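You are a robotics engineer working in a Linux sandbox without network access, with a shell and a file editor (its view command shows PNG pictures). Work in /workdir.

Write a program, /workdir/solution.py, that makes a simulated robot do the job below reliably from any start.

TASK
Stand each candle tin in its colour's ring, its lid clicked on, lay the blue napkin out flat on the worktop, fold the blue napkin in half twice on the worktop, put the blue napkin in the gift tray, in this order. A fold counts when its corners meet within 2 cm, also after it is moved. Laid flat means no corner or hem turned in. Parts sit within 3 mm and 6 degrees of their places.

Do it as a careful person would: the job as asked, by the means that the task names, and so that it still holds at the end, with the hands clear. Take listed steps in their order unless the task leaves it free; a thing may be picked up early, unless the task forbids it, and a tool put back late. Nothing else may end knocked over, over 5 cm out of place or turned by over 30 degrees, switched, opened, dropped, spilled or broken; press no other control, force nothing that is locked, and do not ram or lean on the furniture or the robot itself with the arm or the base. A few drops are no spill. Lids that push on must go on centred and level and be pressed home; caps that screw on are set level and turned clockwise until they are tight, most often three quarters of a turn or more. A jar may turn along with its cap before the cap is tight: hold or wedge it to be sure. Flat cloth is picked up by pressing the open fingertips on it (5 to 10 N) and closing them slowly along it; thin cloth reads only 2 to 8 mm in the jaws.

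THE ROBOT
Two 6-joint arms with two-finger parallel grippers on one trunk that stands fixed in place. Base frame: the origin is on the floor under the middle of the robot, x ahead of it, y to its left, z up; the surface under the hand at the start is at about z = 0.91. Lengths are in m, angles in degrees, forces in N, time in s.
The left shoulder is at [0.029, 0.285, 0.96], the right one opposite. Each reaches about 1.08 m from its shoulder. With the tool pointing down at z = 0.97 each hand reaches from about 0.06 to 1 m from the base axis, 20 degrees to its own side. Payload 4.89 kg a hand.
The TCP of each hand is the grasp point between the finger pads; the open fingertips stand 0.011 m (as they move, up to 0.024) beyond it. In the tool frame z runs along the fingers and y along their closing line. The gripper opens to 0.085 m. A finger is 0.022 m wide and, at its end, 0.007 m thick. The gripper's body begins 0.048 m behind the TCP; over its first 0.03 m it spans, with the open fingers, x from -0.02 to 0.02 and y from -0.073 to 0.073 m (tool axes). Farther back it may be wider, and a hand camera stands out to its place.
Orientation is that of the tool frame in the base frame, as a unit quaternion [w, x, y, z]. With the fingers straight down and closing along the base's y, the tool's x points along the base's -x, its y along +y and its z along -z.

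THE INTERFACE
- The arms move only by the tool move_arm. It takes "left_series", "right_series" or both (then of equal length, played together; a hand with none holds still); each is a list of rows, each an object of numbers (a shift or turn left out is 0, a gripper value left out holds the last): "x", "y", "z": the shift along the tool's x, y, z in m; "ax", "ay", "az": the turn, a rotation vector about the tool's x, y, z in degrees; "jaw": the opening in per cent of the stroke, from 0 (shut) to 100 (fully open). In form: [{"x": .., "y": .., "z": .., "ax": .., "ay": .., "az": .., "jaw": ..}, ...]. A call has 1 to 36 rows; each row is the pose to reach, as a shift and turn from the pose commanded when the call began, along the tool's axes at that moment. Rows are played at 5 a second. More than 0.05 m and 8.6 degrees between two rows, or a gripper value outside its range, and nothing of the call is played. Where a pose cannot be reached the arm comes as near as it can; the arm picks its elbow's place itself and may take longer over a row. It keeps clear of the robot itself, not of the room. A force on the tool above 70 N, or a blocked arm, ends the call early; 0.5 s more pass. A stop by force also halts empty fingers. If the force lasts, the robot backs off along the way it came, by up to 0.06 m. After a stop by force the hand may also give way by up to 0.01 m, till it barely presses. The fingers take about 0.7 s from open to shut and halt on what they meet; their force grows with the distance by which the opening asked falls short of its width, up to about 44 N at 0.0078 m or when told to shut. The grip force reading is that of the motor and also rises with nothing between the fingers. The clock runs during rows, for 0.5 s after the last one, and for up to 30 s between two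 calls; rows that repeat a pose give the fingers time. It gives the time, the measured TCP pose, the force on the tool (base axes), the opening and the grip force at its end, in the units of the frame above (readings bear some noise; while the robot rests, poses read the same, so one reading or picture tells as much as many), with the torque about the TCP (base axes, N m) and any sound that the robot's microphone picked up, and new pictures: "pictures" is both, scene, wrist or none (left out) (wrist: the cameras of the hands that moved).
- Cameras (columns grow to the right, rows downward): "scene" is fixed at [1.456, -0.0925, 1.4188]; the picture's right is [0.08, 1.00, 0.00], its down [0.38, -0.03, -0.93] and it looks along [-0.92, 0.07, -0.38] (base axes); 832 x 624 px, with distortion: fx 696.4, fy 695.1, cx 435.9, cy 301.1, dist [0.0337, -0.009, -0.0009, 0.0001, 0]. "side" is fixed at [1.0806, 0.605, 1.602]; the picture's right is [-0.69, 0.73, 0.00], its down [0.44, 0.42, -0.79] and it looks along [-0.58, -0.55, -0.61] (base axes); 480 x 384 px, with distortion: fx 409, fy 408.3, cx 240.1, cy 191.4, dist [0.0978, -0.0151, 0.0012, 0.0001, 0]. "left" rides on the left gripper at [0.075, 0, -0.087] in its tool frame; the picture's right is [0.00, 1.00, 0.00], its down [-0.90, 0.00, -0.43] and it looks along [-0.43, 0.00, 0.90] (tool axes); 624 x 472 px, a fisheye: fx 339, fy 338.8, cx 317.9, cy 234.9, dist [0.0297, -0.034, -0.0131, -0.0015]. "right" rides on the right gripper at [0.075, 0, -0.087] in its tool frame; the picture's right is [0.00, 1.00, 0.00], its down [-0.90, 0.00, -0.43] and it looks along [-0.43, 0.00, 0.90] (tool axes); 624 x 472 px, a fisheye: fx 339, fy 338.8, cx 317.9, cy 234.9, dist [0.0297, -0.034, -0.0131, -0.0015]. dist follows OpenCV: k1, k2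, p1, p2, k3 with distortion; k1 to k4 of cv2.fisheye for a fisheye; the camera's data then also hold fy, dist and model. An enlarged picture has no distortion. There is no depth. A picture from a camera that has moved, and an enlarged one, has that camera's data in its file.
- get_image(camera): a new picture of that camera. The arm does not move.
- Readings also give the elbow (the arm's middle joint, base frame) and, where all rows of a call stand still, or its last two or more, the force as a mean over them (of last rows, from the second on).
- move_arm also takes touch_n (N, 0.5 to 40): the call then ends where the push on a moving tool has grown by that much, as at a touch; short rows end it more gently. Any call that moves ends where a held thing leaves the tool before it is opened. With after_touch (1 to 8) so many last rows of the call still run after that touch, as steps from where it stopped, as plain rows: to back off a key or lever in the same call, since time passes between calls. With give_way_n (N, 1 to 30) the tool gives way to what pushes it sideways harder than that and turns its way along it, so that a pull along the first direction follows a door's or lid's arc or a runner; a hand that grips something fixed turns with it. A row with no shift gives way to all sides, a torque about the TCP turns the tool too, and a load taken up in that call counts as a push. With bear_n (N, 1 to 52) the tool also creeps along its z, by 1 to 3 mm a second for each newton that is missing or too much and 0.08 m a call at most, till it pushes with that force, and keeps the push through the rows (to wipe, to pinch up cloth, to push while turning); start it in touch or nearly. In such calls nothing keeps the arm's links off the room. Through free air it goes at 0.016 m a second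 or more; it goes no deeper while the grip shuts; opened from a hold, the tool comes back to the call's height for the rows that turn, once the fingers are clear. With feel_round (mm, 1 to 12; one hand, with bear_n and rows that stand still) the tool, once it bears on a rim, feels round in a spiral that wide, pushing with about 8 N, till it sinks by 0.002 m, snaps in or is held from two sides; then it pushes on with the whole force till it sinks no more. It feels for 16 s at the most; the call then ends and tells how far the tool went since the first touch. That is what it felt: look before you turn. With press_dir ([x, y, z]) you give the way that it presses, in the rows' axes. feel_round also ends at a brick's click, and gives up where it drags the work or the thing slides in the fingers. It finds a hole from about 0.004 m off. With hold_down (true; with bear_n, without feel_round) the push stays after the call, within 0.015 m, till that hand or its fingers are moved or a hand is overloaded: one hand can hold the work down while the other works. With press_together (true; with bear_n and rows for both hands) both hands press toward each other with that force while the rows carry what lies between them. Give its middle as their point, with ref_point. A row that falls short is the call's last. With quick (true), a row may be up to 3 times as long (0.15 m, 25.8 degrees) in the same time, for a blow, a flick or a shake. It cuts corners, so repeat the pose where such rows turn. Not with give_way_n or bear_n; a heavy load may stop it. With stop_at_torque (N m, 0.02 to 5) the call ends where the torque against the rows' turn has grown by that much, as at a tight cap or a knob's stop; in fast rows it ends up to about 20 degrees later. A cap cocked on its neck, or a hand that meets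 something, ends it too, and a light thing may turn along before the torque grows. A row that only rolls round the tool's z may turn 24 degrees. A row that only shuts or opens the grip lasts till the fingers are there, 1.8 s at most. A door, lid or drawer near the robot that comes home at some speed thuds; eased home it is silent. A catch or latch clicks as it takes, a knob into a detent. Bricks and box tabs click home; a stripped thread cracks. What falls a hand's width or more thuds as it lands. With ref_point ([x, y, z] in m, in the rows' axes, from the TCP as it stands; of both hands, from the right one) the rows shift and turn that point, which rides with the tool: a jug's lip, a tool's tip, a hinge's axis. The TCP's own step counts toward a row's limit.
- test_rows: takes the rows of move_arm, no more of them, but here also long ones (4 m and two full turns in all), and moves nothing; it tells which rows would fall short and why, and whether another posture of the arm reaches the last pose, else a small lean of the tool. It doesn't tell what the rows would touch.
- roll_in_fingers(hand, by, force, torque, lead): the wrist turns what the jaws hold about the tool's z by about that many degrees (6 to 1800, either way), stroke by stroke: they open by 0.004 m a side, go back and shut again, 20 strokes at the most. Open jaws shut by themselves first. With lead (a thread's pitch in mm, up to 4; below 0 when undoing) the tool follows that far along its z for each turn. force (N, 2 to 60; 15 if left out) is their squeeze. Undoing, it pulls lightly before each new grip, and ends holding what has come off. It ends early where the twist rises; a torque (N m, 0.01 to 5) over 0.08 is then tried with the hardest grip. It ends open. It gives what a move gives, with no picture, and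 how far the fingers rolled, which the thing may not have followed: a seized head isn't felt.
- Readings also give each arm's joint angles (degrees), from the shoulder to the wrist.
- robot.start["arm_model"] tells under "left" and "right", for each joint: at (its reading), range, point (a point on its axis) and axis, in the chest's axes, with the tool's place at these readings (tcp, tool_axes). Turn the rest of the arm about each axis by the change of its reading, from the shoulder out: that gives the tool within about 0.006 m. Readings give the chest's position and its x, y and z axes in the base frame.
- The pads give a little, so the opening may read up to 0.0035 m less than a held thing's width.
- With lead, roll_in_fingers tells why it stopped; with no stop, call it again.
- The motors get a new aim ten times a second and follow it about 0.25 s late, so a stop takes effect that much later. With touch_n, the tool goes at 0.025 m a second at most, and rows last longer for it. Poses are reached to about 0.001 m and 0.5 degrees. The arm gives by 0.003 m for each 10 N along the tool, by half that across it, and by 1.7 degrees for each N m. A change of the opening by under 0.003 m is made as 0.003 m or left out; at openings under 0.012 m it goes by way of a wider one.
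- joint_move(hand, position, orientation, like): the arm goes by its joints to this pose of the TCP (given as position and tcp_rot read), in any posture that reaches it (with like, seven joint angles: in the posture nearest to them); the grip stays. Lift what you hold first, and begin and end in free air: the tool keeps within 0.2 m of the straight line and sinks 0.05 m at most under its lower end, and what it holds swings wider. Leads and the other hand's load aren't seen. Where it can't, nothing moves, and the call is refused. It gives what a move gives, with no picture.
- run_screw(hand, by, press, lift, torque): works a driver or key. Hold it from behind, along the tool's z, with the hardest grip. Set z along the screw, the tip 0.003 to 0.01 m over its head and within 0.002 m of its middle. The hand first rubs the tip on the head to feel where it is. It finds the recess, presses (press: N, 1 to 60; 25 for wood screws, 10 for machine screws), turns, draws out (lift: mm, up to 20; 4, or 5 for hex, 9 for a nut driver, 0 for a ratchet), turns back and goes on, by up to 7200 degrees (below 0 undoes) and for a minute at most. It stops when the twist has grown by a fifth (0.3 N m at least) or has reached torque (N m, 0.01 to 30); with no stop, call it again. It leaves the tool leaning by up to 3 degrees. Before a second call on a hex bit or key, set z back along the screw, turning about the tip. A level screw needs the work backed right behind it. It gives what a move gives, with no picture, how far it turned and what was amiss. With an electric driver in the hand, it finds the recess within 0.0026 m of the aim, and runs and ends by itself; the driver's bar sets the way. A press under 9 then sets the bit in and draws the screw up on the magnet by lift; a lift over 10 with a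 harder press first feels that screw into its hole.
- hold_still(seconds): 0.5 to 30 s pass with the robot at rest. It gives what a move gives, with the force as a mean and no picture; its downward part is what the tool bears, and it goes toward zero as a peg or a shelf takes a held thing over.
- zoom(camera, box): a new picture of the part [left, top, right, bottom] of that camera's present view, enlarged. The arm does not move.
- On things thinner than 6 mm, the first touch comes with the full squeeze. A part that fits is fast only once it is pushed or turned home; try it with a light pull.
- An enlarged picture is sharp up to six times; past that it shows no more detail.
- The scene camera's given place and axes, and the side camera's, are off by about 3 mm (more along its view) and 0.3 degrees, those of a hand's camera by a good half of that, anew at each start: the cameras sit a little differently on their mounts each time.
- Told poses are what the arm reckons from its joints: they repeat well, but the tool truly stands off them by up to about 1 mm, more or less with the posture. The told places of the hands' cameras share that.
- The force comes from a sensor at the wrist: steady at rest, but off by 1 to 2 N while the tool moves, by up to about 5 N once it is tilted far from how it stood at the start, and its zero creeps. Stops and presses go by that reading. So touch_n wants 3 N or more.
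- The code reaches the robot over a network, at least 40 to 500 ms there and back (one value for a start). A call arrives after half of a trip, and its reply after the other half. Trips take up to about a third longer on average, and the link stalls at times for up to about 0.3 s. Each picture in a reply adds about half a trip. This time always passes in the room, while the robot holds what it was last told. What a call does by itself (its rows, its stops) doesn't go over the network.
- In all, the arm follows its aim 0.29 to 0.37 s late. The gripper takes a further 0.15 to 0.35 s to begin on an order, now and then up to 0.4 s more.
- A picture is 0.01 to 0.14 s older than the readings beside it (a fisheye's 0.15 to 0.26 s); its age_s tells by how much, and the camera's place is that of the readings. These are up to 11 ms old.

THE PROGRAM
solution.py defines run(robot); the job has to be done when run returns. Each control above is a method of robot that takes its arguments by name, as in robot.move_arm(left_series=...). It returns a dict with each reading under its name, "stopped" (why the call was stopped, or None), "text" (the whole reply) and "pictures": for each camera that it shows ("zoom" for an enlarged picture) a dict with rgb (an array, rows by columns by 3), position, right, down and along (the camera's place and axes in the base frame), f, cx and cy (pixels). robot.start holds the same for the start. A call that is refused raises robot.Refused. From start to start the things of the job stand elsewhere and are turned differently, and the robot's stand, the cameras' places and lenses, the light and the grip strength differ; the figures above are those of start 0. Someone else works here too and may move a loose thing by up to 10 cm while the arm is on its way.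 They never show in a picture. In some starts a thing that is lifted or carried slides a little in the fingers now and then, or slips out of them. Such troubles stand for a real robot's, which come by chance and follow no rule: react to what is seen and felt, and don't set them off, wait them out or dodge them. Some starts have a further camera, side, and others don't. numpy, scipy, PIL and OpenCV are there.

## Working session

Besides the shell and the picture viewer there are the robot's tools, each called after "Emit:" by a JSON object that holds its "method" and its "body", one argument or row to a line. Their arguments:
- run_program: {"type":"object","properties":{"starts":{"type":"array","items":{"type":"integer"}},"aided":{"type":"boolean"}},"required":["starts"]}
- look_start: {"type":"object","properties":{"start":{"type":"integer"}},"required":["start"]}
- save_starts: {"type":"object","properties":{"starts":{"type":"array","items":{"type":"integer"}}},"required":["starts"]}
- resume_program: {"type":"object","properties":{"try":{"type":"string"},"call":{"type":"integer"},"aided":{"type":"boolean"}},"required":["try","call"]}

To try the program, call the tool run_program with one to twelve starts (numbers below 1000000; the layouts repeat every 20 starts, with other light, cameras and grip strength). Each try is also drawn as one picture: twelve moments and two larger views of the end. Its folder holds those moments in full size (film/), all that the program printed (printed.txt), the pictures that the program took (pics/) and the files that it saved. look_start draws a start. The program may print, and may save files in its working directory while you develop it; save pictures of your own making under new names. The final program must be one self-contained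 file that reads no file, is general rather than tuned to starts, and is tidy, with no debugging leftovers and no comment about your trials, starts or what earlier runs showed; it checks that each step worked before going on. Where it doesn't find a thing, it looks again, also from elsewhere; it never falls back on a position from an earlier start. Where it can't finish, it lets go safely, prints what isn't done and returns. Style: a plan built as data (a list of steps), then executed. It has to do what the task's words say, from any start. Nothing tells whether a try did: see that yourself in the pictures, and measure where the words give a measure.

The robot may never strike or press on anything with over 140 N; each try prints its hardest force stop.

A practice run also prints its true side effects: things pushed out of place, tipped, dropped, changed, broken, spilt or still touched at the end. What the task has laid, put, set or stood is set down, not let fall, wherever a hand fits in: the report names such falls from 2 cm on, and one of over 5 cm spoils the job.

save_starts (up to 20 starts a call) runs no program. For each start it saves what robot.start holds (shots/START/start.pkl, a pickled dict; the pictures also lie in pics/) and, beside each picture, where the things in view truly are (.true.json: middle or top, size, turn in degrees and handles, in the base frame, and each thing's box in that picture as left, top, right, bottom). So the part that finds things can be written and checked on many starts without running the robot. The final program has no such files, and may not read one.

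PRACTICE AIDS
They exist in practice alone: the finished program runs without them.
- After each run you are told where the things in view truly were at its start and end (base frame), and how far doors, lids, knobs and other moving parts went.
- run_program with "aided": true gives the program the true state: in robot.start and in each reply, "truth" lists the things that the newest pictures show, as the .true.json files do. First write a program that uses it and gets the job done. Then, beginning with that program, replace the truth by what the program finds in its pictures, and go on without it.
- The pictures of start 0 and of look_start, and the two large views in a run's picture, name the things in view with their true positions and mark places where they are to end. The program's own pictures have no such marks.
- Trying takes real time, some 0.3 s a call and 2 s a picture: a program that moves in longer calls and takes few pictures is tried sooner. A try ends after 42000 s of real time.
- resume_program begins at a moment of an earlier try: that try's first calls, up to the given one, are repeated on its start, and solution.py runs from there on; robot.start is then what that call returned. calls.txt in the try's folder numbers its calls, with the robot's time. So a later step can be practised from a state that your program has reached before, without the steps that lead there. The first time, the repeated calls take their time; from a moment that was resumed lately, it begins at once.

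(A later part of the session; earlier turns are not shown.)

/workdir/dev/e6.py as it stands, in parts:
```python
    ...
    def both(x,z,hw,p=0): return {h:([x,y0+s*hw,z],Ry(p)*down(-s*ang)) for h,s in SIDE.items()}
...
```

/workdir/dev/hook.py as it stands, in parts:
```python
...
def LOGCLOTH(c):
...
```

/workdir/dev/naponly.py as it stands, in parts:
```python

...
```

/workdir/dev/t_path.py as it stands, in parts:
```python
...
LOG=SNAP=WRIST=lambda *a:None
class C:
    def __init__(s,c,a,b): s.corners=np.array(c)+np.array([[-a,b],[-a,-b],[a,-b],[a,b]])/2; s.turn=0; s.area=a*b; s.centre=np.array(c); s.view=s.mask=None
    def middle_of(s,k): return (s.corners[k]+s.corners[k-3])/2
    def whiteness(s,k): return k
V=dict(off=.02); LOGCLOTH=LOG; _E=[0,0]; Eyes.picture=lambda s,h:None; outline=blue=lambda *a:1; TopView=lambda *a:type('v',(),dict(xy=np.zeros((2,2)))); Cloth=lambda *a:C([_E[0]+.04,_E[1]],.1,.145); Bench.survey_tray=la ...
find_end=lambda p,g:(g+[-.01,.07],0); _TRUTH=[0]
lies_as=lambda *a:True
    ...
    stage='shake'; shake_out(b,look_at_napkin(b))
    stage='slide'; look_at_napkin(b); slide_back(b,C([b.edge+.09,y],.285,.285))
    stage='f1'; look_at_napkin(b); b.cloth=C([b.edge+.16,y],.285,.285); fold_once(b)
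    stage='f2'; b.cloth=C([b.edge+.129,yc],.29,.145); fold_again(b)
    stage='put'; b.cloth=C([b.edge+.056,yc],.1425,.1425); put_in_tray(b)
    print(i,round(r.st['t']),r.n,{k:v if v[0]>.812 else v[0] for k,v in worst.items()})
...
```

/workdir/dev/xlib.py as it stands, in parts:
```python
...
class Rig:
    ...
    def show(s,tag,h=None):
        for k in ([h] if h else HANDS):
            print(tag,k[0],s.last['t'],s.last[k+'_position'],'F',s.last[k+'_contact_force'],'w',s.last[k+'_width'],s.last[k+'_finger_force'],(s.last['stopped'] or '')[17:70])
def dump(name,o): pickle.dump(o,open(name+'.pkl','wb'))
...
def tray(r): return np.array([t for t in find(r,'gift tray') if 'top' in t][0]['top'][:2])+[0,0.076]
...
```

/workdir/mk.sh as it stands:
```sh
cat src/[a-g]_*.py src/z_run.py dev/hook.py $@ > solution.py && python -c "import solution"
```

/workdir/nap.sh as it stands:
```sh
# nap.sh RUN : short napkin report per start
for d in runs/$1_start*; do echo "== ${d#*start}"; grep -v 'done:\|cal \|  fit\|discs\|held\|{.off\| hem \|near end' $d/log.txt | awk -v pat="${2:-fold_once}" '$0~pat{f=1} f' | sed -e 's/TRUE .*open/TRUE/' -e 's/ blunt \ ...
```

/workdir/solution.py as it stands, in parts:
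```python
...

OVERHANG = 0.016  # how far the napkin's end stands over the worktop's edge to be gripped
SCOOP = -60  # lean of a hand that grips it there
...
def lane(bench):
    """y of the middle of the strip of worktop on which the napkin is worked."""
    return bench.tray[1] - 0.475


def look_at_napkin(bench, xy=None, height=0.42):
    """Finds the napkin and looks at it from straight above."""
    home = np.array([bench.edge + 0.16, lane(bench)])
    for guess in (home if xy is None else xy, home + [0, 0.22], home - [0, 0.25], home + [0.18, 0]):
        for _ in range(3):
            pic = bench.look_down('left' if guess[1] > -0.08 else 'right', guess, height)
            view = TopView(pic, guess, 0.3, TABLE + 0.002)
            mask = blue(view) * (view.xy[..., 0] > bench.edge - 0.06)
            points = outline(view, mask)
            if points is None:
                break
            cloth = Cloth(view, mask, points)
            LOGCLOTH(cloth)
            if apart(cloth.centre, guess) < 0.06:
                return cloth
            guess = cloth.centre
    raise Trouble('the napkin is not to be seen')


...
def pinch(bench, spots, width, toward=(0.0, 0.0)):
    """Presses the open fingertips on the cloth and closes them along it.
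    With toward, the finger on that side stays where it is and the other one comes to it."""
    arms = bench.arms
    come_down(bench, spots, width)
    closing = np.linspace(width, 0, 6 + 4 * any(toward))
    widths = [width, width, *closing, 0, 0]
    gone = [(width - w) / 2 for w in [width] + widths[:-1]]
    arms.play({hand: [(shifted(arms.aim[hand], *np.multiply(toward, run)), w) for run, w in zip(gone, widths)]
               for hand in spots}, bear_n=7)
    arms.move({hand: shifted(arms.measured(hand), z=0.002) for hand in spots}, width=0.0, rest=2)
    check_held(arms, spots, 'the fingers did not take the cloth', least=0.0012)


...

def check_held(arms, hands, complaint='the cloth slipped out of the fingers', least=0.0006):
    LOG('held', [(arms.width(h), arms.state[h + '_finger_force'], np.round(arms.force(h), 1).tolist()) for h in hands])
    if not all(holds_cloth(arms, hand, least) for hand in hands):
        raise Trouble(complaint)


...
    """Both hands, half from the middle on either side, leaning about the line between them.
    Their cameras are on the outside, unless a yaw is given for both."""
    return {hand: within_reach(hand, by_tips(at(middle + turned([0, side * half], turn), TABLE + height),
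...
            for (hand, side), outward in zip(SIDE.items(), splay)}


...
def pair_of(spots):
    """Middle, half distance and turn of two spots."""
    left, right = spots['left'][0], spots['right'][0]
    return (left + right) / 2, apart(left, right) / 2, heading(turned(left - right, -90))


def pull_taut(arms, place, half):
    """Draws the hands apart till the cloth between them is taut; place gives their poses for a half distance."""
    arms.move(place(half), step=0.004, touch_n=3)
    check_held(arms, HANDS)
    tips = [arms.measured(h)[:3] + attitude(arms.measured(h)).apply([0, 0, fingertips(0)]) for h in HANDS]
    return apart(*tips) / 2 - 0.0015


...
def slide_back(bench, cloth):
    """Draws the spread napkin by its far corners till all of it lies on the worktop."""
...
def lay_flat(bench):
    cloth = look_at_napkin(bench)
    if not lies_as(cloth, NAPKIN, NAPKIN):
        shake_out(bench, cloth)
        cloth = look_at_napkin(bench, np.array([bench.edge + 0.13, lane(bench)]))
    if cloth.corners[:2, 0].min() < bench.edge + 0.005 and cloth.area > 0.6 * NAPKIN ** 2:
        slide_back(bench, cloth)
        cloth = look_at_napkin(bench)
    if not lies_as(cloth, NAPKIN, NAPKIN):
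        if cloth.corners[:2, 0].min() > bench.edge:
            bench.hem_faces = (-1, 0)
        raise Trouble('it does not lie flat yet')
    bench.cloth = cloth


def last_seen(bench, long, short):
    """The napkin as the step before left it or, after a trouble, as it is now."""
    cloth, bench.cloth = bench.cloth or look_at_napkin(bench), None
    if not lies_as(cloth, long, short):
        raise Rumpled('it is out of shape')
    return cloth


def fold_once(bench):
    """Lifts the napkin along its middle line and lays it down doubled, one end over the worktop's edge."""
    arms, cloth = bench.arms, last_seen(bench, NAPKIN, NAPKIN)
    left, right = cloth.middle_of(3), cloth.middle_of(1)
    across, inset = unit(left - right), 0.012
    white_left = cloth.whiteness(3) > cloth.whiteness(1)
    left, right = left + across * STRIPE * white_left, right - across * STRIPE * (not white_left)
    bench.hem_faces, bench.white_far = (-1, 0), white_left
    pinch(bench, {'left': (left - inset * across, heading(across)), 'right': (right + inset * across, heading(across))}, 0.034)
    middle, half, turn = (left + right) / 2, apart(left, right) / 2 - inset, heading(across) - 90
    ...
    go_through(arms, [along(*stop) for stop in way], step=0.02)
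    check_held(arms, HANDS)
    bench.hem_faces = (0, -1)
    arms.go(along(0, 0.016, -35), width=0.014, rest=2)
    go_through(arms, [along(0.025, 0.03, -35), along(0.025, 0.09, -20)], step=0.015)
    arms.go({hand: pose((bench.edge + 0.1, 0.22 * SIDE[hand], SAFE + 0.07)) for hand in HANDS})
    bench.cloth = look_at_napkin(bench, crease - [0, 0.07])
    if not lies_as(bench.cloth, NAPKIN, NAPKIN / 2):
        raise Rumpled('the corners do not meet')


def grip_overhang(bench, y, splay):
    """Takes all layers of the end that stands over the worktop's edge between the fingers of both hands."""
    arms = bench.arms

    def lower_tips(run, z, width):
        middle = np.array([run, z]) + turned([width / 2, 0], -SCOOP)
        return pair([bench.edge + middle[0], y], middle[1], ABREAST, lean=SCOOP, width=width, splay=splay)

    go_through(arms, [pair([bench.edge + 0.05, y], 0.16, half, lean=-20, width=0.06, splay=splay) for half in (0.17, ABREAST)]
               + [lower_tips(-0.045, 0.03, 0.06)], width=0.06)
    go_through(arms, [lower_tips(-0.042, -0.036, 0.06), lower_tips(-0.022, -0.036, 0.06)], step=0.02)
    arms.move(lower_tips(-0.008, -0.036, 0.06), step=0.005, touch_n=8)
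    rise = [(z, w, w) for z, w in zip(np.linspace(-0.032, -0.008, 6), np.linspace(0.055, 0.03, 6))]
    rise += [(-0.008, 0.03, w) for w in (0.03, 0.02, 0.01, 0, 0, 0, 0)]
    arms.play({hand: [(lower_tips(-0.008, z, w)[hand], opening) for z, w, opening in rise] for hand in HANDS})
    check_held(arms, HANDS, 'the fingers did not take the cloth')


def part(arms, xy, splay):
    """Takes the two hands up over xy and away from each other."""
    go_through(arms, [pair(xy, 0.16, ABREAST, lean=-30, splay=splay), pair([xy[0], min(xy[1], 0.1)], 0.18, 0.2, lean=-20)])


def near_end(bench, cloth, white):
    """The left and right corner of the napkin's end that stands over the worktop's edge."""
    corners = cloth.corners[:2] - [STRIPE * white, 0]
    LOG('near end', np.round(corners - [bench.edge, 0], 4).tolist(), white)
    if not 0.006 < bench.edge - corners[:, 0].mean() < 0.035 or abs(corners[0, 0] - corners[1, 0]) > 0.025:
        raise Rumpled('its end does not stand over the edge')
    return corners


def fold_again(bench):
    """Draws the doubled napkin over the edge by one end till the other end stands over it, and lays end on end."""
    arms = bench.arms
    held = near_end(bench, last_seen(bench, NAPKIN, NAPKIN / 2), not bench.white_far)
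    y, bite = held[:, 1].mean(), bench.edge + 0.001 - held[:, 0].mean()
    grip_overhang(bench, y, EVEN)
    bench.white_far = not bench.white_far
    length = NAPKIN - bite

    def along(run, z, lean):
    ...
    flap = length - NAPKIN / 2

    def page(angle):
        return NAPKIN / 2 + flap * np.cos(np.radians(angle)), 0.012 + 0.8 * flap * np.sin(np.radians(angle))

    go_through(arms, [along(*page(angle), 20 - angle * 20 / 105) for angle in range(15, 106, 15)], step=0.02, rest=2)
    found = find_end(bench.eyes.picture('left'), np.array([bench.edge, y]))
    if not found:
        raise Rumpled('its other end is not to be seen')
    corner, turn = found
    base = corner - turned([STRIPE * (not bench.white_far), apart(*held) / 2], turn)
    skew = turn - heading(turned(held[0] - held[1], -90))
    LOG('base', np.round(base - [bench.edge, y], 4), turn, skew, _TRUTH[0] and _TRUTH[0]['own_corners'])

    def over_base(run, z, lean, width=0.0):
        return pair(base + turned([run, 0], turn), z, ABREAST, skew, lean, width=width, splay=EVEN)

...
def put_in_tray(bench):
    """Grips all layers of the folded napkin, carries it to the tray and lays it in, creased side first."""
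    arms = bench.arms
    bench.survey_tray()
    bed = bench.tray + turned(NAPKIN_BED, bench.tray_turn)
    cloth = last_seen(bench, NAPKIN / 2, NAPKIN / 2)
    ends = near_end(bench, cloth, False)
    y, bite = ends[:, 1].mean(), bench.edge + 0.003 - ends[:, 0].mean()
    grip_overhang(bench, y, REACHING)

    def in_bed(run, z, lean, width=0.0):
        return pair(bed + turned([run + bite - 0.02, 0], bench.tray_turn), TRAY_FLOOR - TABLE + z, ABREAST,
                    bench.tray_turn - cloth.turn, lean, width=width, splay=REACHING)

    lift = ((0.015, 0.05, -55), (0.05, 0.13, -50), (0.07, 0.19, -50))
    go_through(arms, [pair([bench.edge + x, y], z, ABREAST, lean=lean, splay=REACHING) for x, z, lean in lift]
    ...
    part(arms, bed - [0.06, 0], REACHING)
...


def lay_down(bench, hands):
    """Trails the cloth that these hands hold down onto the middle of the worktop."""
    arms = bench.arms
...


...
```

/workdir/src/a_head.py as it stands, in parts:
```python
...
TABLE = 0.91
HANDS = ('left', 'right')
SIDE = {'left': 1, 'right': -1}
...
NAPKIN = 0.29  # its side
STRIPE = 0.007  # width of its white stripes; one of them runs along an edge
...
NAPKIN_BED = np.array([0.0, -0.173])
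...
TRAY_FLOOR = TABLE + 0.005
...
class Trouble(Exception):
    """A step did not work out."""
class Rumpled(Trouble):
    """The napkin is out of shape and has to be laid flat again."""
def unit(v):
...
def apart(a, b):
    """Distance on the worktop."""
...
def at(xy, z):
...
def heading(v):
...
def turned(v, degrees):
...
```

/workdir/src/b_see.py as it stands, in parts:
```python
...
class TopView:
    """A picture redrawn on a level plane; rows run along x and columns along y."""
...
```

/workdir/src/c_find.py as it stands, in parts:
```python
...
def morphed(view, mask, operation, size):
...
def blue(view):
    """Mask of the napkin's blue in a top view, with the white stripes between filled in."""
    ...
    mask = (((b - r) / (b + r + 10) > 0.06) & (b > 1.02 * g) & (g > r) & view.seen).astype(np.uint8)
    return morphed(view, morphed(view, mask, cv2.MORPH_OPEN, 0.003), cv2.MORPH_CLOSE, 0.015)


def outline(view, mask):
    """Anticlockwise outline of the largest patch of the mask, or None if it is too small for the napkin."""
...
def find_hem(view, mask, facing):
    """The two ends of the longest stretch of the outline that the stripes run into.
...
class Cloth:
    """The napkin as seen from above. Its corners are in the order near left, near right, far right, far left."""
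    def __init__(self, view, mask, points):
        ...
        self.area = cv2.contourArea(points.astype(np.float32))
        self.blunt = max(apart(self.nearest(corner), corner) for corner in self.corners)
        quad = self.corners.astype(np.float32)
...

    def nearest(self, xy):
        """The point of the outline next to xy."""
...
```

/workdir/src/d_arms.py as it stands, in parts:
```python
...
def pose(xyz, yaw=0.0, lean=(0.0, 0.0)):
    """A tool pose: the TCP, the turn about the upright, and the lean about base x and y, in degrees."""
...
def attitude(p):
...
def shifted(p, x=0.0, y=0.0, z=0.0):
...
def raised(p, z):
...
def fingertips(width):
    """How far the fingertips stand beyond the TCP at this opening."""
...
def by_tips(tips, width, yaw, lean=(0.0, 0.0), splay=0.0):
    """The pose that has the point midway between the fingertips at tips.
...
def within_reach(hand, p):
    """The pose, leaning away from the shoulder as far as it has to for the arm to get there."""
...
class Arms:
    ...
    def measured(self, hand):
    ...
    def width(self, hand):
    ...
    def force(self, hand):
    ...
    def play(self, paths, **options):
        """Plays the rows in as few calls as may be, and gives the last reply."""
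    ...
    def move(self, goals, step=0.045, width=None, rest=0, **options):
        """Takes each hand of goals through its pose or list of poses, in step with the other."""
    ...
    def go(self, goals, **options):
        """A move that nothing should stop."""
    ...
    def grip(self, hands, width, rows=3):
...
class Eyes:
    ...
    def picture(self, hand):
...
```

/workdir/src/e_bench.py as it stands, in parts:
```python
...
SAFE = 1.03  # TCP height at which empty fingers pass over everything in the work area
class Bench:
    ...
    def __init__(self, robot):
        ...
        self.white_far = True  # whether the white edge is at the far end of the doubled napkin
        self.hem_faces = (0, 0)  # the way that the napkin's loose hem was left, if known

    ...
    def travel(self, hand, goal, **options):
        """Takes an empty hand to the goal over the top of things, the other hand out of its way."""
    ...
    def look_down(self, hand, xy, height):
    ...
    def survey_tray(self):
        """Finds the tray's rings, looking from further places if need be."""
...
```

View /workdir/v/t.jpg

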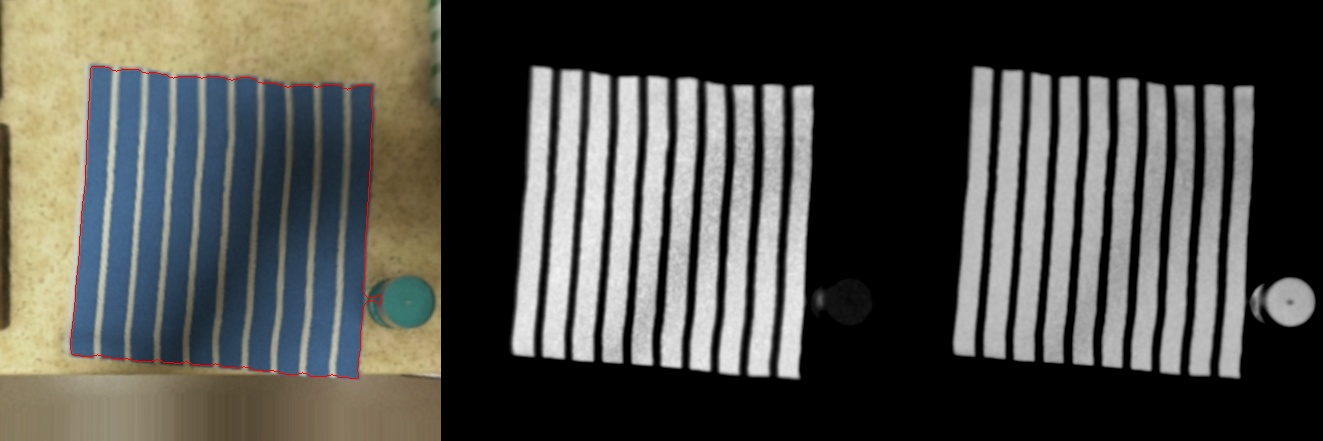

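```bash
cd /workdir && python3 - <<'E'
p='src/c_find.py'; s=open(p).read()
s=s.replace('''    return morphed(view, morphed(view, mask, cv2.MORPH_OPEN, 0.003), cv2.MORPH_CLOSE, 0.015)
''','''    patches, _ = ndimage.label(morphed(view, mask, cv2.MORPH_OPEN, 0.003))
    speck = np.bincount(patches.ravel())[patches] * view.step ** 2 < 0.008 ** 2
    return morphed(view, ((patches > 0) & ~speck).astype(np.uint8), cv2.MORPH_CLOSE, 0.015)
''')
open(p,'w').write(s)
E
cat > src/g_napkin.py <<'E'


# ---------------------------------------------------------------- the napkin: looking and holding

OVERHANG = 0.015  # how far the napkin's end stands over the worktop's edge to be gripped
SCOOP = -60  # lean of a hand that grips it there
ABREAST = 0.05  # half the distance between two hands that hold one end of the folded napkin
EVEN, REACHING = (12, 12), (2, 25)  # how far the left and the right one then lean away from the other

# Length and breadth of the napkin's blue as seen from above, and how far an outline may be off them.
Form = namedtuple('Form', 'long short slack blunt bulge')
FLAT = Form(0.288, 0.285, 0.012, 0.0085, 0.018)
DOUBLED = Form(0.283, 0.142, 0.014, 0.02, 0.014)
QUARTERED = Form(0.147, 0.145, 0.015, 0.02, 0.014)


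def lane(bench):
    """y of the middle of the strip of worktop on which the napkin is worked."""
    return bench.tray[1] - 0.475


def bed(bench):
    """The middle of the napkin's place in the tray."""
    return bench.tray + turned(NAPKIN_BED, bench.tray_turn)


def look_at_napkin(bench, xy=None, height=0.42):
    """Finds the napkin and looks at it from straight above."""
    home = np.array([bench.edge + 0.16, lane(bench)])
    for guess in (home if xy is None else xy, home + [0, 0.22], home - [0, 0.25], home + [0.18, 0]):
        for _ in range(3):
            pic = bench.look_down('left' if guess[1] > -0.08 else 'right', guess, height)
            view = TopView(pic, guess, 0.3, TABLE + 0.002)
            mask = blue(view) * (view.xy[..., 0] > bench.edge - 0.06)
            points = outline(view, mask)
            if points is None:
                break
            cloth = Cloth(view, mask, points)
            LOGCLOTH(cloth)
            if apart(cloth.centre, guess) < 0.06:
                return cloth
            guess = cloth.centre
    raise Trouble('the napkin is not to be seen')


def lies_as(cloth, form):
    """Whether the outline is a clean rectangle of this form."""
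    short, long = sorted((cloth.sides[:2] + cloth.sides[2:]) / 2)
    return (cloth.blunt < form.blunt and cloth.bulge < form.bulge and np.abs(cloth.sides[:2] - cloth.sides[2:]).max() < 0.02
            and max(abs(long - form.long), abs(short - form.short)) < form.slack)


def last_seen(bench, form):
    """The napkin as the step before left it or, after a trouble, as it is now."""
    cloth, bench.cloth = bench.cloth or look_at_napkin(bench), None
    if not lies_as(cloth, form):
        raise Rumpled('it is out of shape')
    return cloth


def pair(middle, height, half, turn=0.0, lean=0.0, yaw=None, width=0.0, splay=(0, 0)):
    """Both hands, half from the middle on either side, leaning about the line between them.
    Their cameras are on the outside, unless a yaw is given for both."""
    return {hand: within_reach(hand, by_tips(at(middle + turned([0, side * half], turn), TABLE + height),
                                             width, turn + (yaw or -90 * side), turned([0, lean], turn), outward))
            for (hand, side), outward in zip(SIDE.items(), splay)}


def pair_of(left, right):
    """Middle, half distance and turn of two spots."""
    return (left + right) / 2, apart(left, right) / 2, heading(turned(left - right, -90))


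def go_through(arms, stations, **options):
    return arms.go({hand: [station[hand] for station in stations] for hand in stations[0]}, **options)


def part(arms, xy, splay):
    """Takes the two hands up over xy and away from each other."""
    go_through(arms, [pair(xy, 0.16, ABREAST, lean=-30, splay=splay), pair([xy[0], min(xy[1], 0.1)], 0.18, 0.2, lean=-20)])


def come_down(bench, spots, width):
    """Brings the fingertips of the hands just over their spots on the worktop, given as (xy, yaw)."""
    arms = bench.arms
    close = len(spots) == 2 and apart(*(xy for xy, _ in spots.values())) < 0.17
    goals = {hand: within_reach(hand, by_tips(at(xy, TABLE + 0.004), width, yaw, (-12 * SIDE[hand] * close, 0)))
             for hand, (xy, yaw) in spots.items()}
    above = {hand: within_reach(hand, shifted(goal, z=0.06)) for hand, goal in goals.items()}
    if len(goals) == 1:
        bench.travel(*next(iter(above.items())), width=width)
    else:
        arms.go({hand: [within_reach(hand, shifted(p, y=0.08 * SIDE[hand] * close, z=SAFE + 0.03 - p[2])), p]
                 for hand, p in above.items()}, width=width)
    arms.move({hand: shifted(goal, z=0.015) for hand, goal in goals.items()}, step=0.02, touch_n=close and 15 or None)
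    arms.move(goals, step=0.008)


def holds_cloth(arms, hand, least=0.0006, most=0.0135):
    return least < arms.width(hand) < most


def check_held(arms, hands=HANDS):
    LOG('held', [(arms.width(h), arms.state[h + '_finger_force'], np.round(arms.force(h), 1).tolist()) for h in hands])
    if not all(holds_cloth(arms, hand) for hand in hands):
        raise Trouble('the cloth slipped out of the fingers')


def pinch(bench, spots, width):
    """Presses the open fingertips on the cloth and closes them along it."""
    arms = bench.arms
    come_down(bench, spots, width)
    widths = [width, width, *np.linspace(width, 0, 6), 0, 0]
    arms.play({hand: [(arms.aim[hand], w) for w in widths] for hand in spots}, bear_n=7)
    arms.move({hand: shifted(arms.measured(hand), z=0.002) for hand in spots}, width=0.0, rest=2)
    LOG('held', [(arms.width(h), arms.state[h + '_finger_force'], np.round(arms.force(h), 1).tolist()) for h in spots])
    if not all(holds_cloth(arms, hand, least=0.0012) for hand in spots):
        raise Trouble('the fingers did not take the cloth')


def pull_taut(arms, place, half):
    """Draws the hands apart till the cloth between them is taut; place gives their poses for a half distance."""
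    arms.move(place(half), step=0.004, touch_n=3)
    check_held(arms)
    tips = [arms.measured(h)[:3] + attitude(arms.measured(h)).apply([0, 0, fingertips(0)]) for h in HANDS]
    return apart(*tips) / 2 - 0.0015


def slide(bench, cloth, shifts):
    """Draws the left and the right side of the napkin along x, with fingertips pressed on its leading end."""
    arms, ahead = bench.arms, np.mean(shifts) > 0
    spots = {}
    for hand, k, shift in zip(HANDS, (3, 2) if ahead else (0, 1), shifts):
        corner = cloth.nearest(cloth.corners[k])
        xy = corner + 0.024 * unit(turned([-1 if ahead else 1, -SIDE[hand]], cloth.turn))
        spots[hand] = (np.array([max(xy[0], bench.edge + 0.014 - min(shift, 0)), xy[1]]), 0)
    if spots['left'][0][1] - spots['right'][0][1] < 0.09:
        spots = {'left': (cloth.heart, 0)}
    come_down(bench, spots, 0.0)
    ends = {hand: shifted(arms.aim[hand], shift, 0.001 * SIDE[hand]) for hand, shift in zip(spots, shifts)}
    arms.play({hand: [(arms.aim[hand], None)] * 2 for hand in spots}, bear_n=3.5)
    arms.move({hand: within_reach(hand, raised(end, arms.aim[hand][2])) for hand, end in ends.items()},
              step=0.01, rest=1, bear_n=3.5)
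    arms.go({hand: [shifted(arms.aim[hand], z=0.04), within_reach(hand, shifted(raised(arms.aim[hand], SAFE), y=0.06 * SIDE[hand]))]
             for hand in spots})
    return look_at_napkin(bench, cloth.centre + [np.mean(shifts), 0])


def lay_down(bench, hands):
    """Trails the cloth that these hands hold down onto the middle of the worktop."""
    arms = bench.arms
    height = max(np.mean([arms.aim[hand][2] for hand in hands]) - TABLE, 0.1)
    for other in set(HANDS) - set(hands):
        arms.move({other: [raised(arms.aim[other], TABLE + height), pose((0.5, lane(bench) + 0.45 * SIDE[other], 1.2))]})
    x, y = np.mean([arms.aim[hand][:2] for hand in hands], axis=0)
    for place in ((x, y, height), (bench.edge + 0.08 + 0.7 * height, lane(bench), height), (bench.edge + 0.08, lane(bench), 0.04)):
        shift = np.add(place, [0, 0, TABLE]) - np.mean([arms.aim[hand][:3] for hand in hands], axis=0)
        arms.move({hand: within_reach(hand, shifted(arms.aim[hand], *shift)) for hand in hands}, step=0.03)
    bench.hem_faces = (1, 0)


# ---------------------------------------------------------------- the napkin: laying it flat

def fetch_back(bench, cloth):
    """Takes the napkin off the tray and onto the worktop."""
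    arms = bench.arms
    pinch(bench, {'left': (cloth.heart, -90)}, 0.04)
    arms.go({'left': within_reach('left', raised(arms.aim['left'], TABLE + 0.3))}, step=0.03)
    lay_down(bench, ['left'])
    arms.grip(['left'], 0.03)


def all_on_top(bench, cloth):
    """Draws the napkin in till none of it hangs over the worktop's edge."""
    for _ in range(3):
        if cloth.points[:, 0].min() > bench.edge + 0.003:
            break
        spread = cloth.area > 0.7 * NAPKIN ** 2
        shifts = bench.edge + NAPKIN + 0.024 - cloth.corners[[3, 2], 0]
        cloth = slide(bench, cloth, np.maximum(shifts, 0.01) if spread else (0.07, 0.07))
    return cloth


def shake_out(bench, cloth):
    """Lifts the napkin by the ends of a hem, draws it taut and trails it over the worktop.
    A whole hem is let go just beyond the edge, where it drops open."""
    arms, y = bench.arms, lane(bench)
    corners = sorted(find_hem(cloth.view, cloth.mask, bench.hem_faces), key=lambda corner: -corner.xy[1])
    depth = (0.011, 0.016, 0.021)[bench.misses % 3]
    spots = {hand: (c.xy + 0.012 * c.along + depth * c.inward, heading(turned(c.along, 90 * SIDE[hand])) - 90 * SIDE[hand])
             for hand, c in zip(HANDS, corners)}
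    LOG('hem', spots)
    bench.misses += 1
    pinch(bench, spots, 0.032)
    bench.misses = 0
    middle, half, turn = pair_of(*(xy for xy, _ in spots.values()))
    arms.go({hand: within_reach(hand, shifted(arms.aim[hand], z=0.06)) for hand in HANDS}, step=0.03)
    high, splay = np.array([bench.edge + 0.2, y]), EVEN if half < 0.085 else (0, 0)
    go_through(arms, [pair(middle + (high - middle) * t, 0.08 + 0.215 * t, half, turn * (1 - t), -20 * t, splay=splay)
                      for t in (0.3, 0.65, 1)], step=0.04)
    FAIL('drop', bench)
    check_held(arms)
    half = pull_taut(arms, lambda h: pair(high, 0.295, h, lean=-20, splay=splay), 0.145)
    LOG('half', half)
    bench.hem_faces = (1, 0)
    end = bench.edge + (0 if half > 0.12 else 0.06)
    way = ((0.32, 0.29, -35), (0.32, 0.285, -35), (0.28, 0.225, -30), (0.12, 0.05, -5), (0.03, 0.01, 0), (-0.008, 0.006, 0))
    go_through(arms, [pair([min(end + x, bench.edge + 0.32), y], z, half, lean=lean, splay=splay) for x, z, lean in way], step=0.03)
    check_held(arms)
    arms.go(pair([end - 0.02, y], 0.006, half, splay=splay), width=0.03, rest=2)
    go_through(arms, [pair([end - 0.02, y], 0.12, half, splay=splay), pair([end, y], 0.13, max(half, 0.13))])


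def lay_flat(bench):
    cloth = look_at_napkin(bench)
    if cloth.centre[1] > bed(bench)[1] - 0.12:
        fetch_back(bench, cloth)
        cloth = look_at_napkin(bench)
    cloth = all_on_top(bench, cloth)
    if not lies_as(cloth, FLAT):
        shake_out(bench, cloth)
        cloth = all_on_top(bench, look_at_napkin(bench, np.array([bench.edge + 0.13, lane(bench)])))
    if not lies_as(cloth, FLAT):
        if cloth.area > 0.85 * NAPKIN ** 2:
            bench.hem_faces = (-1, 0)
        raise Trouble('it does not lie flat yet')
    bench.cloth = cloth


# ---------------------------------------------------------------- the napkin: folding it and putting it in

def fold_once(bench):
    """Lifts the napkin along its middle line and lays it down doubled, one end over the worktop's edge."""
    arms, cloth = bench.arms, last_seen(bench, FLAT)
    left, right = cloth.middle_of(3), cloth.middle_of(1)
    across, inset = unit(left - right), 0.012
    white_left = cloth.whiteness(3) > cloth.whiteness(1)
    left, right = left + across * (STRIPE * white_left - inset), right - across * (STRIPE * (not white_left) - inset)
    bench.hem_faces, bench.white_far = (-1, 0), white_left
    pinch(bench, {'left': (left, heading(across)), 'right': (right, heading(across))}, 0.034)
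    middle, half, turn = pair_of(left, right)

    def hanging(xy, half, turn):
        return pair(xy, 0.17, half, turn, yaw=90)

    arms.go(hanging(middle, half, turn), step=0.025)
    half = pull_taut(arms, lambda h: hanging(middle, h, turn), half + 0.008)
    LOG('half', half, white_left, cloth.whiteness(3), cloth.whiteness(1))
    crease = np.array([bench.edge - OVERHANG + NAPKIN / 2 + V.get('over', 0), min(lane(bench) + 0.11, 0.125)])

    def along(run, z, lean):
        return pair(crease + [0, run], z, half, -90, lean, yaw=90)

    start = crease - [0, 0.22]
    go_through(arms, [hanging(middle + (start - middle) * t, half, turn - (90 + turn) * t)
                      for t in np.linspace(0, 1, 9)[1:]], rest=2)
    check_held(arms)
    way = ((-0.22, 0.142, 0), (-0.15, 0.119, -10), (-0.1, 0.083, -20), (-0.05, 0.035, -35), (0, 0.012, -35))
    go_through(arms, [along(*stop) for stop in way], step=0.02)
    check_held(arms)
    bench.hem_faces = (0, -1)
    arms.go(along(0, 0.016, -35), width=max(map(arms.width, HANDS)) + 0.012, rest=2)
    go_through(arms, [along(0.025, 0.03, -35), along(0.025, 0.09, -20)], step=0.015)
    arms.go({hand: pose((bench.edge + 0.1, 0.22 * SIDE[hand], SAFE + 0.07)) for hand in HANDS})
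    bench.cloth = look_at_napkin(bench, crease - [0, 0.07])
    FAIL('f1', bench)
    if not lies_as(bench.cloth, DOUBLED):
        raise Rumpled('the corners do not meet')


def end_at_edge(bench, form):
    """Sees to it that the napkin's near end stands the right way over the edge; gives its left and right corner.
    An end that stands far over it droops, so the doubled napkin is measured from its far end."""
    cloth = last_seen(bench, form)
    for _ in range(3):
        ends = cloth.corners[:2].copy()
        if form is DOUBLED:
            ends[:, 0] = np.minimum(ends[:, 0] - STRIPE * (not bench.white_far),
                                    cloth.corners[[3, 2], 0] + STRIPE * bench.white_far - NAPKIN - 0.002)
        over = bench.edge - ends[:, 0]
        LOG('near end', np.round(over, 4), bench.white_far)
        if over.min() > 0.004 and over.max() < 0.027 and 0.01 < over.mean() < 0.023:
            return ends
        if np.abs(over).max() > 0.12 or cloth.sides[1] < cloth.sides[0] - 0.03:
            break
        cloth = slide(bench, cloth, over - OVERHANG)
        if not lies_as(cloth, form):
            break
    raise Rumpled('its end does not stand over the edge')


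def grip_overhang(bench, y, splay):
    """Takes all layers of the end that stands over the worktop's edge between the fingers of both hands."""
    arms = bench.arms

    def lower_tips(run, z, width):
        middle = np.array([run, z]) + turned([width / 2, 0], -SCOOP)
        return pair([bench.edge + middle[0], y], middle[1], ABREAST, lean=SCOOP, width=width, splay=splay)

    go_through(arms, [pair([bench.edge + 0.05, y], 0.16, half, lean=-20, width=0.06, splay=splay) for half in (0.17, ABREAST)]
               + [lower_tips(-0.045, 0.03, 0.06)], width=0.06)
    go_through(arms, [lower_tips(-0.042, -0.036, 0.06), lower_tips(-0.022, -0.036, 0.06)], step=0.02)
    arms.move(lower_tips(-0.008, -0.036, 0.06), step=0.005, touch_n=8)
    rise = [(z, w, w) for z, w in zip(np.linspace(-0.032, -0.008, 6), np.linspace(0.055, 0.03, 6))]
    rise += [(-0.008, 0.03, w) for w in (0.03, 0.02, 0.01, 0, 0, 0, 0)]
    arms.play({hand: [(lower_tips(-0.008, z, w)[hand], opening) for z, w, opening in rise] for hand in HANDS})
    LOG('held', [(arms.width(h), arms.state[h + '_finger_force'], np.round(arms.force(h), 1).tolist()) for h in HANDS])
    if not all(holds_cloth(arms, hand, 0.0012, 0.008) for hand in HANDS):
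        arms.grip(HANDS, 0.03, rows=4)
        go_through(arms, [lower_tips(-0.05, -0.008, 0.03), lower_tips(-0.05, 0.04, 0.03)], step=0.01)
        part(arms, [bench.edge + 0.05, y], splay)
        raise Trouble('the fingers did not take its end cleanly')


def fold_again(bench):
    """Draws the doubled napkin over the edge by one end till the other end stands over it, and lays end on end."""
    arms, held = bench.arms, end_at_edge(bench, DOUBLED)
    (x, y), half, askew = pair_of(*held)
    grip_overhang(bench, y, EVEN)
    bench.white_far = not bench.white_far
    bite = bench.edge + 0.001 - x
    flap = NAPKIN / 2 - bite

    def along(run, z, lean):
        return pair([bench.edge - OVERHANG + run, y], z, ABREAST, lean=lean, splay=EVEN)

    def page(angle):
        return NAPKIN / 2 + flap * np.cos(np.radians(angle)), 0.012 + 0.8 * flap * np.sin(np.radians(angle))

    way = ((0.035, 0.05, -55), (0.06, 0.15, -35), (0.05, 0.25, -20), (0.03, 0.3, -15), (-0.04, 0.3, -15))
    go_through(arms, [along(*stop) for stop in way], step=0.03, rest=3)
    check_held(arms)
    way = ((-0.04, 0.24, -10), (0.03, 0.2, -5), (0.12, 0.14, 0), (0.21, 0.06, 15), (NAPKIN - bite - 0.005, 0.018, 20))
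    go_through(arms, [along(*stop) for stop in way], step=0.02)
    check_held(arms)
    go_through(arms, [along(*page(angle), 20 - angle * 20 / 105) for angle in range(15, 106, 15)], step=0.02, rest=2)
    found = find_end(bench.eyes.picture('left'), np.array([bench.edge, y]))
    if not found:
        raise Rumpled('its other end is not to be seen')
    corner, turn = found
    base = corner - turned([STRIPE * (not bench.white_far), half], turn)
    LOG('base', np.round(base - [bench.edge, y], 4), round(turn, 1), round(askew, 1))

    def over_base(run, z, lean, width=0.0):
        return pair(base + turned([run, 0], turn), z, ABREAST, turn - askew, lean, width=width, splay=EVEN)

    go_through(arms, [over_base(*page(angle), SCOOP * min((angle - 105) / 60, 1)) for angle in range(120, 181, 15)], step=0.02)
    check_held(arms)
    gap = max(map(arms.width, HANDS)) + 0.01
    arms.go(over_base(bite, 0.01 + gap / 2, SCOOP, gap), width=gap, rest=3)
    go_through(arms, [over_base(-0.025, z + gap / 2, SCOOP, gap) for z in (0.008, 0.045)], step=0.01)
    part(arms, [bench.edge + 0.05, y], EVEN)
    bench.cloth = look_at_napkin(bench, base + [NAPKIN / 4, 0], 0.3)
    FAIL('f2', bench)
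    if not lies_as(bench.cloth, QUARTERED):
        raise Rumpled('the corners do not meet')


def put_in_tray(bench):
    """Grips all layers of the folded napkin, carries it to the tray and lays it in, creased side first."""
    arms = bench.arms
    bench.survey_tray()
    (x, y), _, askew = pair_of(*end_at_edge(bench, QUARTERED))
    grip_overhang(bench, y, REACHING)

    def in_bed(run, z, lean, width=0.0):
        return pair(bed(bench) + turned([run + bench.edge - OVERHANG - x, 0], bench.tray_turn), TRAY_FLOOR - TABLE + z,
                    ABREAST, bench.tray_turn - askew, lean, width=width, splay=REACHING)

    lift = ((0.015, 0.05, -55), (0.05, 0.13, -50), (0.07, 0.19, -50))
    go_through(arms, [pair([bench.edge + run, y], z, ABREAST, lean=lean, splay=REACHING) for run, z, lean in lift]
               + [in_bed(0.03, 0.185, -50), in_bed(0.061, 0.16, -50)], step=0.025, rest=3)
    check_held(arms)
    way = ((0.061, 0.13, -50), (0.034, 0.11, -50), (0.002, 0.085, -50), (-0.026, 0.055, -45), (-0.044, 0.028, -40),
           (-0.048, 0.016, -35), (-0.054, 0.016, -35))
    go_through(arms, [in_bed(*stop) for stop in way], step=0.012)
    check_held(arms)
    gap = max(map(arms.width, HANDS)) + 0.013
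    arms.go(in_bed(-0.055, 0.02, -35, gap), width=gap, rest=3)
    go_through(arms, [in_bed(-0.073, 0.042, -35, gap), in_bed(-0.08, 0.1, -35, gap)], step=0.01)
    part(arms, bed(bench) - [0.06, 0], REACHING)
    cloth = look_at_napkin(bench, bed(bench), 0.3)
    LOG('in bed', np.round(cloth.centre - bed(bench), 3))
    FAIL('tray', bench)
    if apart(cloth.centre, bed(bench)) > 0.03 or not lies_as(cloth, QUARTERED):
        raise Rumpled('it does not lie folded in its place')
E
python3 - <<'E'
p='/workdir/src/g_napkin.py'; s=open(p).read()
s=s.replace(", touch_n=close and 15 or None)",")")
open(p,'w').write(s)
p='/workdir/src/c_find.py'; s=open(p).read()
s=s.replace('''        self.blunt =''','''        self.heart = view.xy.reshape(-1, 2)[cv2.distanceTransform(mask, cv2.DIST_L2, 3).argmax()]  # well within it
        self.blunt =''')
open(p,'w').write(s)
p='/workdir/src/e_bench.py'; s=open(p).read()
s=s.replace('''        self.hem_faces = (0, 0)''','''        self.misses = 0  # pinches in a row that did not take the hem
        self.hem_faces = (0, 0)''')
open(p,'w').write(s)
p='/workdir/dev/t_path.py'; s=open(p).read()
s=s.replace("s.view=s.mask=None","s.view=s.mask=None; s.sides=np.array([b,a,b,a]); s.heart=s.centre\n    def nearest(s,k): return k")
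s=s.replace("_TRUTH=[0]","_TRUTH=[0]; FAIL=LOG")
s=s.replace("slide_back(b,C([b.edge+.09,y],.285,.285))","slide(b,C([b.edge+.09,y],.285,.285),(.07,.07))\n    stage='nudge'; slide(b,C([b.edge+.12,yc],.29,.145),(.015,.015)); slide(b,C([b.edge+.14,yc],.29,.145),(-.015,-.015))")
s=s.replace("b.cloth=C([b.edge+.129,yc],.29,.145)","b.white_far=True; b.cloth=C([b.edge+.127,yc],.284,.145)").replace("b.cloth=C([b.edge+.056,yc],.1425,.1425); put_in_tray(b)","b.cloth=C([b.edge+.056,yc],.1425,.1425); put_in_tray(b); stage='back'; fetch_back(b,C(bed(b),.14,.14))")
open(p,'w').write(s)
E
cat >> dev/hook.py <<'E'
V={}
def FAIL(what,b):
    if V.get('fail')==what:
        V['fail']='done'
        if what=='drop': b.arms.grip(['right'],.03); b.arms.grip(['right'],0,rows=4)
        else: raise Rumpled('forced')
E
cat > dev/naprec.py <<'E'

LAY_FLAT=LAY_FLAT._replace(tries=6)
_f1=fold_once
def fold_once(b):
    if V.get('fail')=='done': PLAN[:]=[s._replace(tries=0) for s in PLAN]; return
    _f1(b)
PLAN=PLAN[:2]+[LAY_FLAT]+[s._replace(tries=3) for s in PLAN[-3:]]; PLAN[3]=PLAN[3]._replace(action=fold_once)
KEYS={0:(.613,.075),1:(.651,.013),2:(.568,-.054),3:(.674,.08),4:(.761,.003),5:(.721,-.024),6:(.716,-.011),7:(.624,.022),8:(.727,.007),9:(.621,-.003),10:(.56,.049),11:(.518,-.104),12:(.707,-.093),13:(.601,-.052),14:(.594,-.102),15:(.684,-.038),16:(.621,.135),17:(.576,.012),18:(.61,.111),19:(.697,-.095)}
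_run3=run
def run(robot):
    c=np.array([t for t in robot.start['truth'] if t['name']=='blue napkin'][0]['centre'][:2]); k=min(KEYS,key=lambda k:np.linalg.norm(c-KEYS[k]))
    V.update({0:dict(over=-.015),2:dict(over=.013),3:dict(over=-.012),5:dict(fail='drop'),7:dict(fail='f1'),8:dict(fail='f2'),9:dict(fail='drop'),11:dict(fail='f1'),19:dict(fail='tray'),13:dict(fail='f2')}.get(k,{})); LOG0=dict(V); _run3(robot); LOG(LOG0)
E
sed -i '/^V={}/d' dev/naponly.py; python3 dev/t_path.py && ./mk.sh dev/naprec.py
```

```text
0 199 83 {'shake': 0.762, 'slide': 0.762, 'nudge': 0.745, 'f1': 0.806, 'f2': 0.765, 'put': 0.705, 'back': 0.801}
2 196 83 {'shake': 0.777, 'slide': 0.777, 'nudge': 0.755, 'f1': 0.803, 'f2': 0.718, 'put': 0.613, 'back': 0.809}
3 202 83 {'shake': 0.776, 'slide': 0.776, 'nudge': 0.777, 'f1': 0.799, 'f2': 0.809, 'put': 0.773, 'back': 0.807}
4 201 83 {'shake': 0.786, 'slide': 0.796, 'nudge': 0.78, 'f1': 0.809, 'f2': 0.81, 'put': 0.765, 'back': 0.806}
5 198 83 {'shake': 0.782, 'slide': 0.786, 'nudge': 0.789, 'f1': 0.808, 'f2': 0.806, 'put': 0.707, 'back': 0.806}
8 201 83 {'shake': 0.762, 'slide': 0.777, 'nudge': 0.778, 'f1': 0.809, 'f2': 0.81, 'put': 0.728, 'back': 0.798}
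9 199 83 {'shake': 0.783, 'slide': 0.783, 'nudge': 0.763, 'f1': 0.806, 'f2': 0.764, 'put': 0.665, 'back': 0.807}
11 198 83 {'shake': 0.693, 'slide': 0.693, 'nudge': 0.737, 'f1': 0.8, 'f2': 0.717, 'put': 0.615, 'back': 0.802}
18 200 83 {'shake': 0.713, 'slide': 0.713, 'nudge': 0.716, 'f1': 0.796, 'f2': 0.722, 'put': 0.72, 'back': 0.774}
19 199 83 {'shake': 0.785, 'slide': 0.785, 'nudge': 0.78, 'f1': 0.807, 'f2': 0.798, 'put': 0.7, 'back': 0.805}
```

```bash
cd /workdir && sed -i 's/xy\[1\]\]), 0)$/xy[1]]), -90 * SIDE[hand])/' src/g_napkin.py && grep -n "90 \* SIDE\[hand\])$" src/g_napkin.py && python3 dev/t_path.py | head -3 && ./mk.sh dev/naprec.py
```

```text
136:        spots[hand] = (np.array([max(xy[0], bench.edge + 0.014 - min(shift, 0)), xy[1]]), -90 * SIDE[hand])
190:    spots = {hand: (c.xy + 0.012 * c.along + depth * c.inward, heading(turned(c.along, 90 * SIDE[hand])) - 90 * SIDE[hand])
0 205 83 {'shake': 0.762, 'slide': 0.762, 'nudge': 0.75, 'f1': 0.806, 'f2': 0.765, 'put': 0.705, 'back': 0.801}
2 202 83 {'shake': 0.777, 'slide': 0.777, 'nudge': 0.762, 'f1': 0.803, 'f2': 0.718, 'put': 0.613, 'back': 0.809}
3 206 83 {'shake': 0.776, 'slide': 0.776, 'nudge': 0.777, 'f1': 0.799, 'f2': 0.809, 'put': 0.773, 'back': 0.807}
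```

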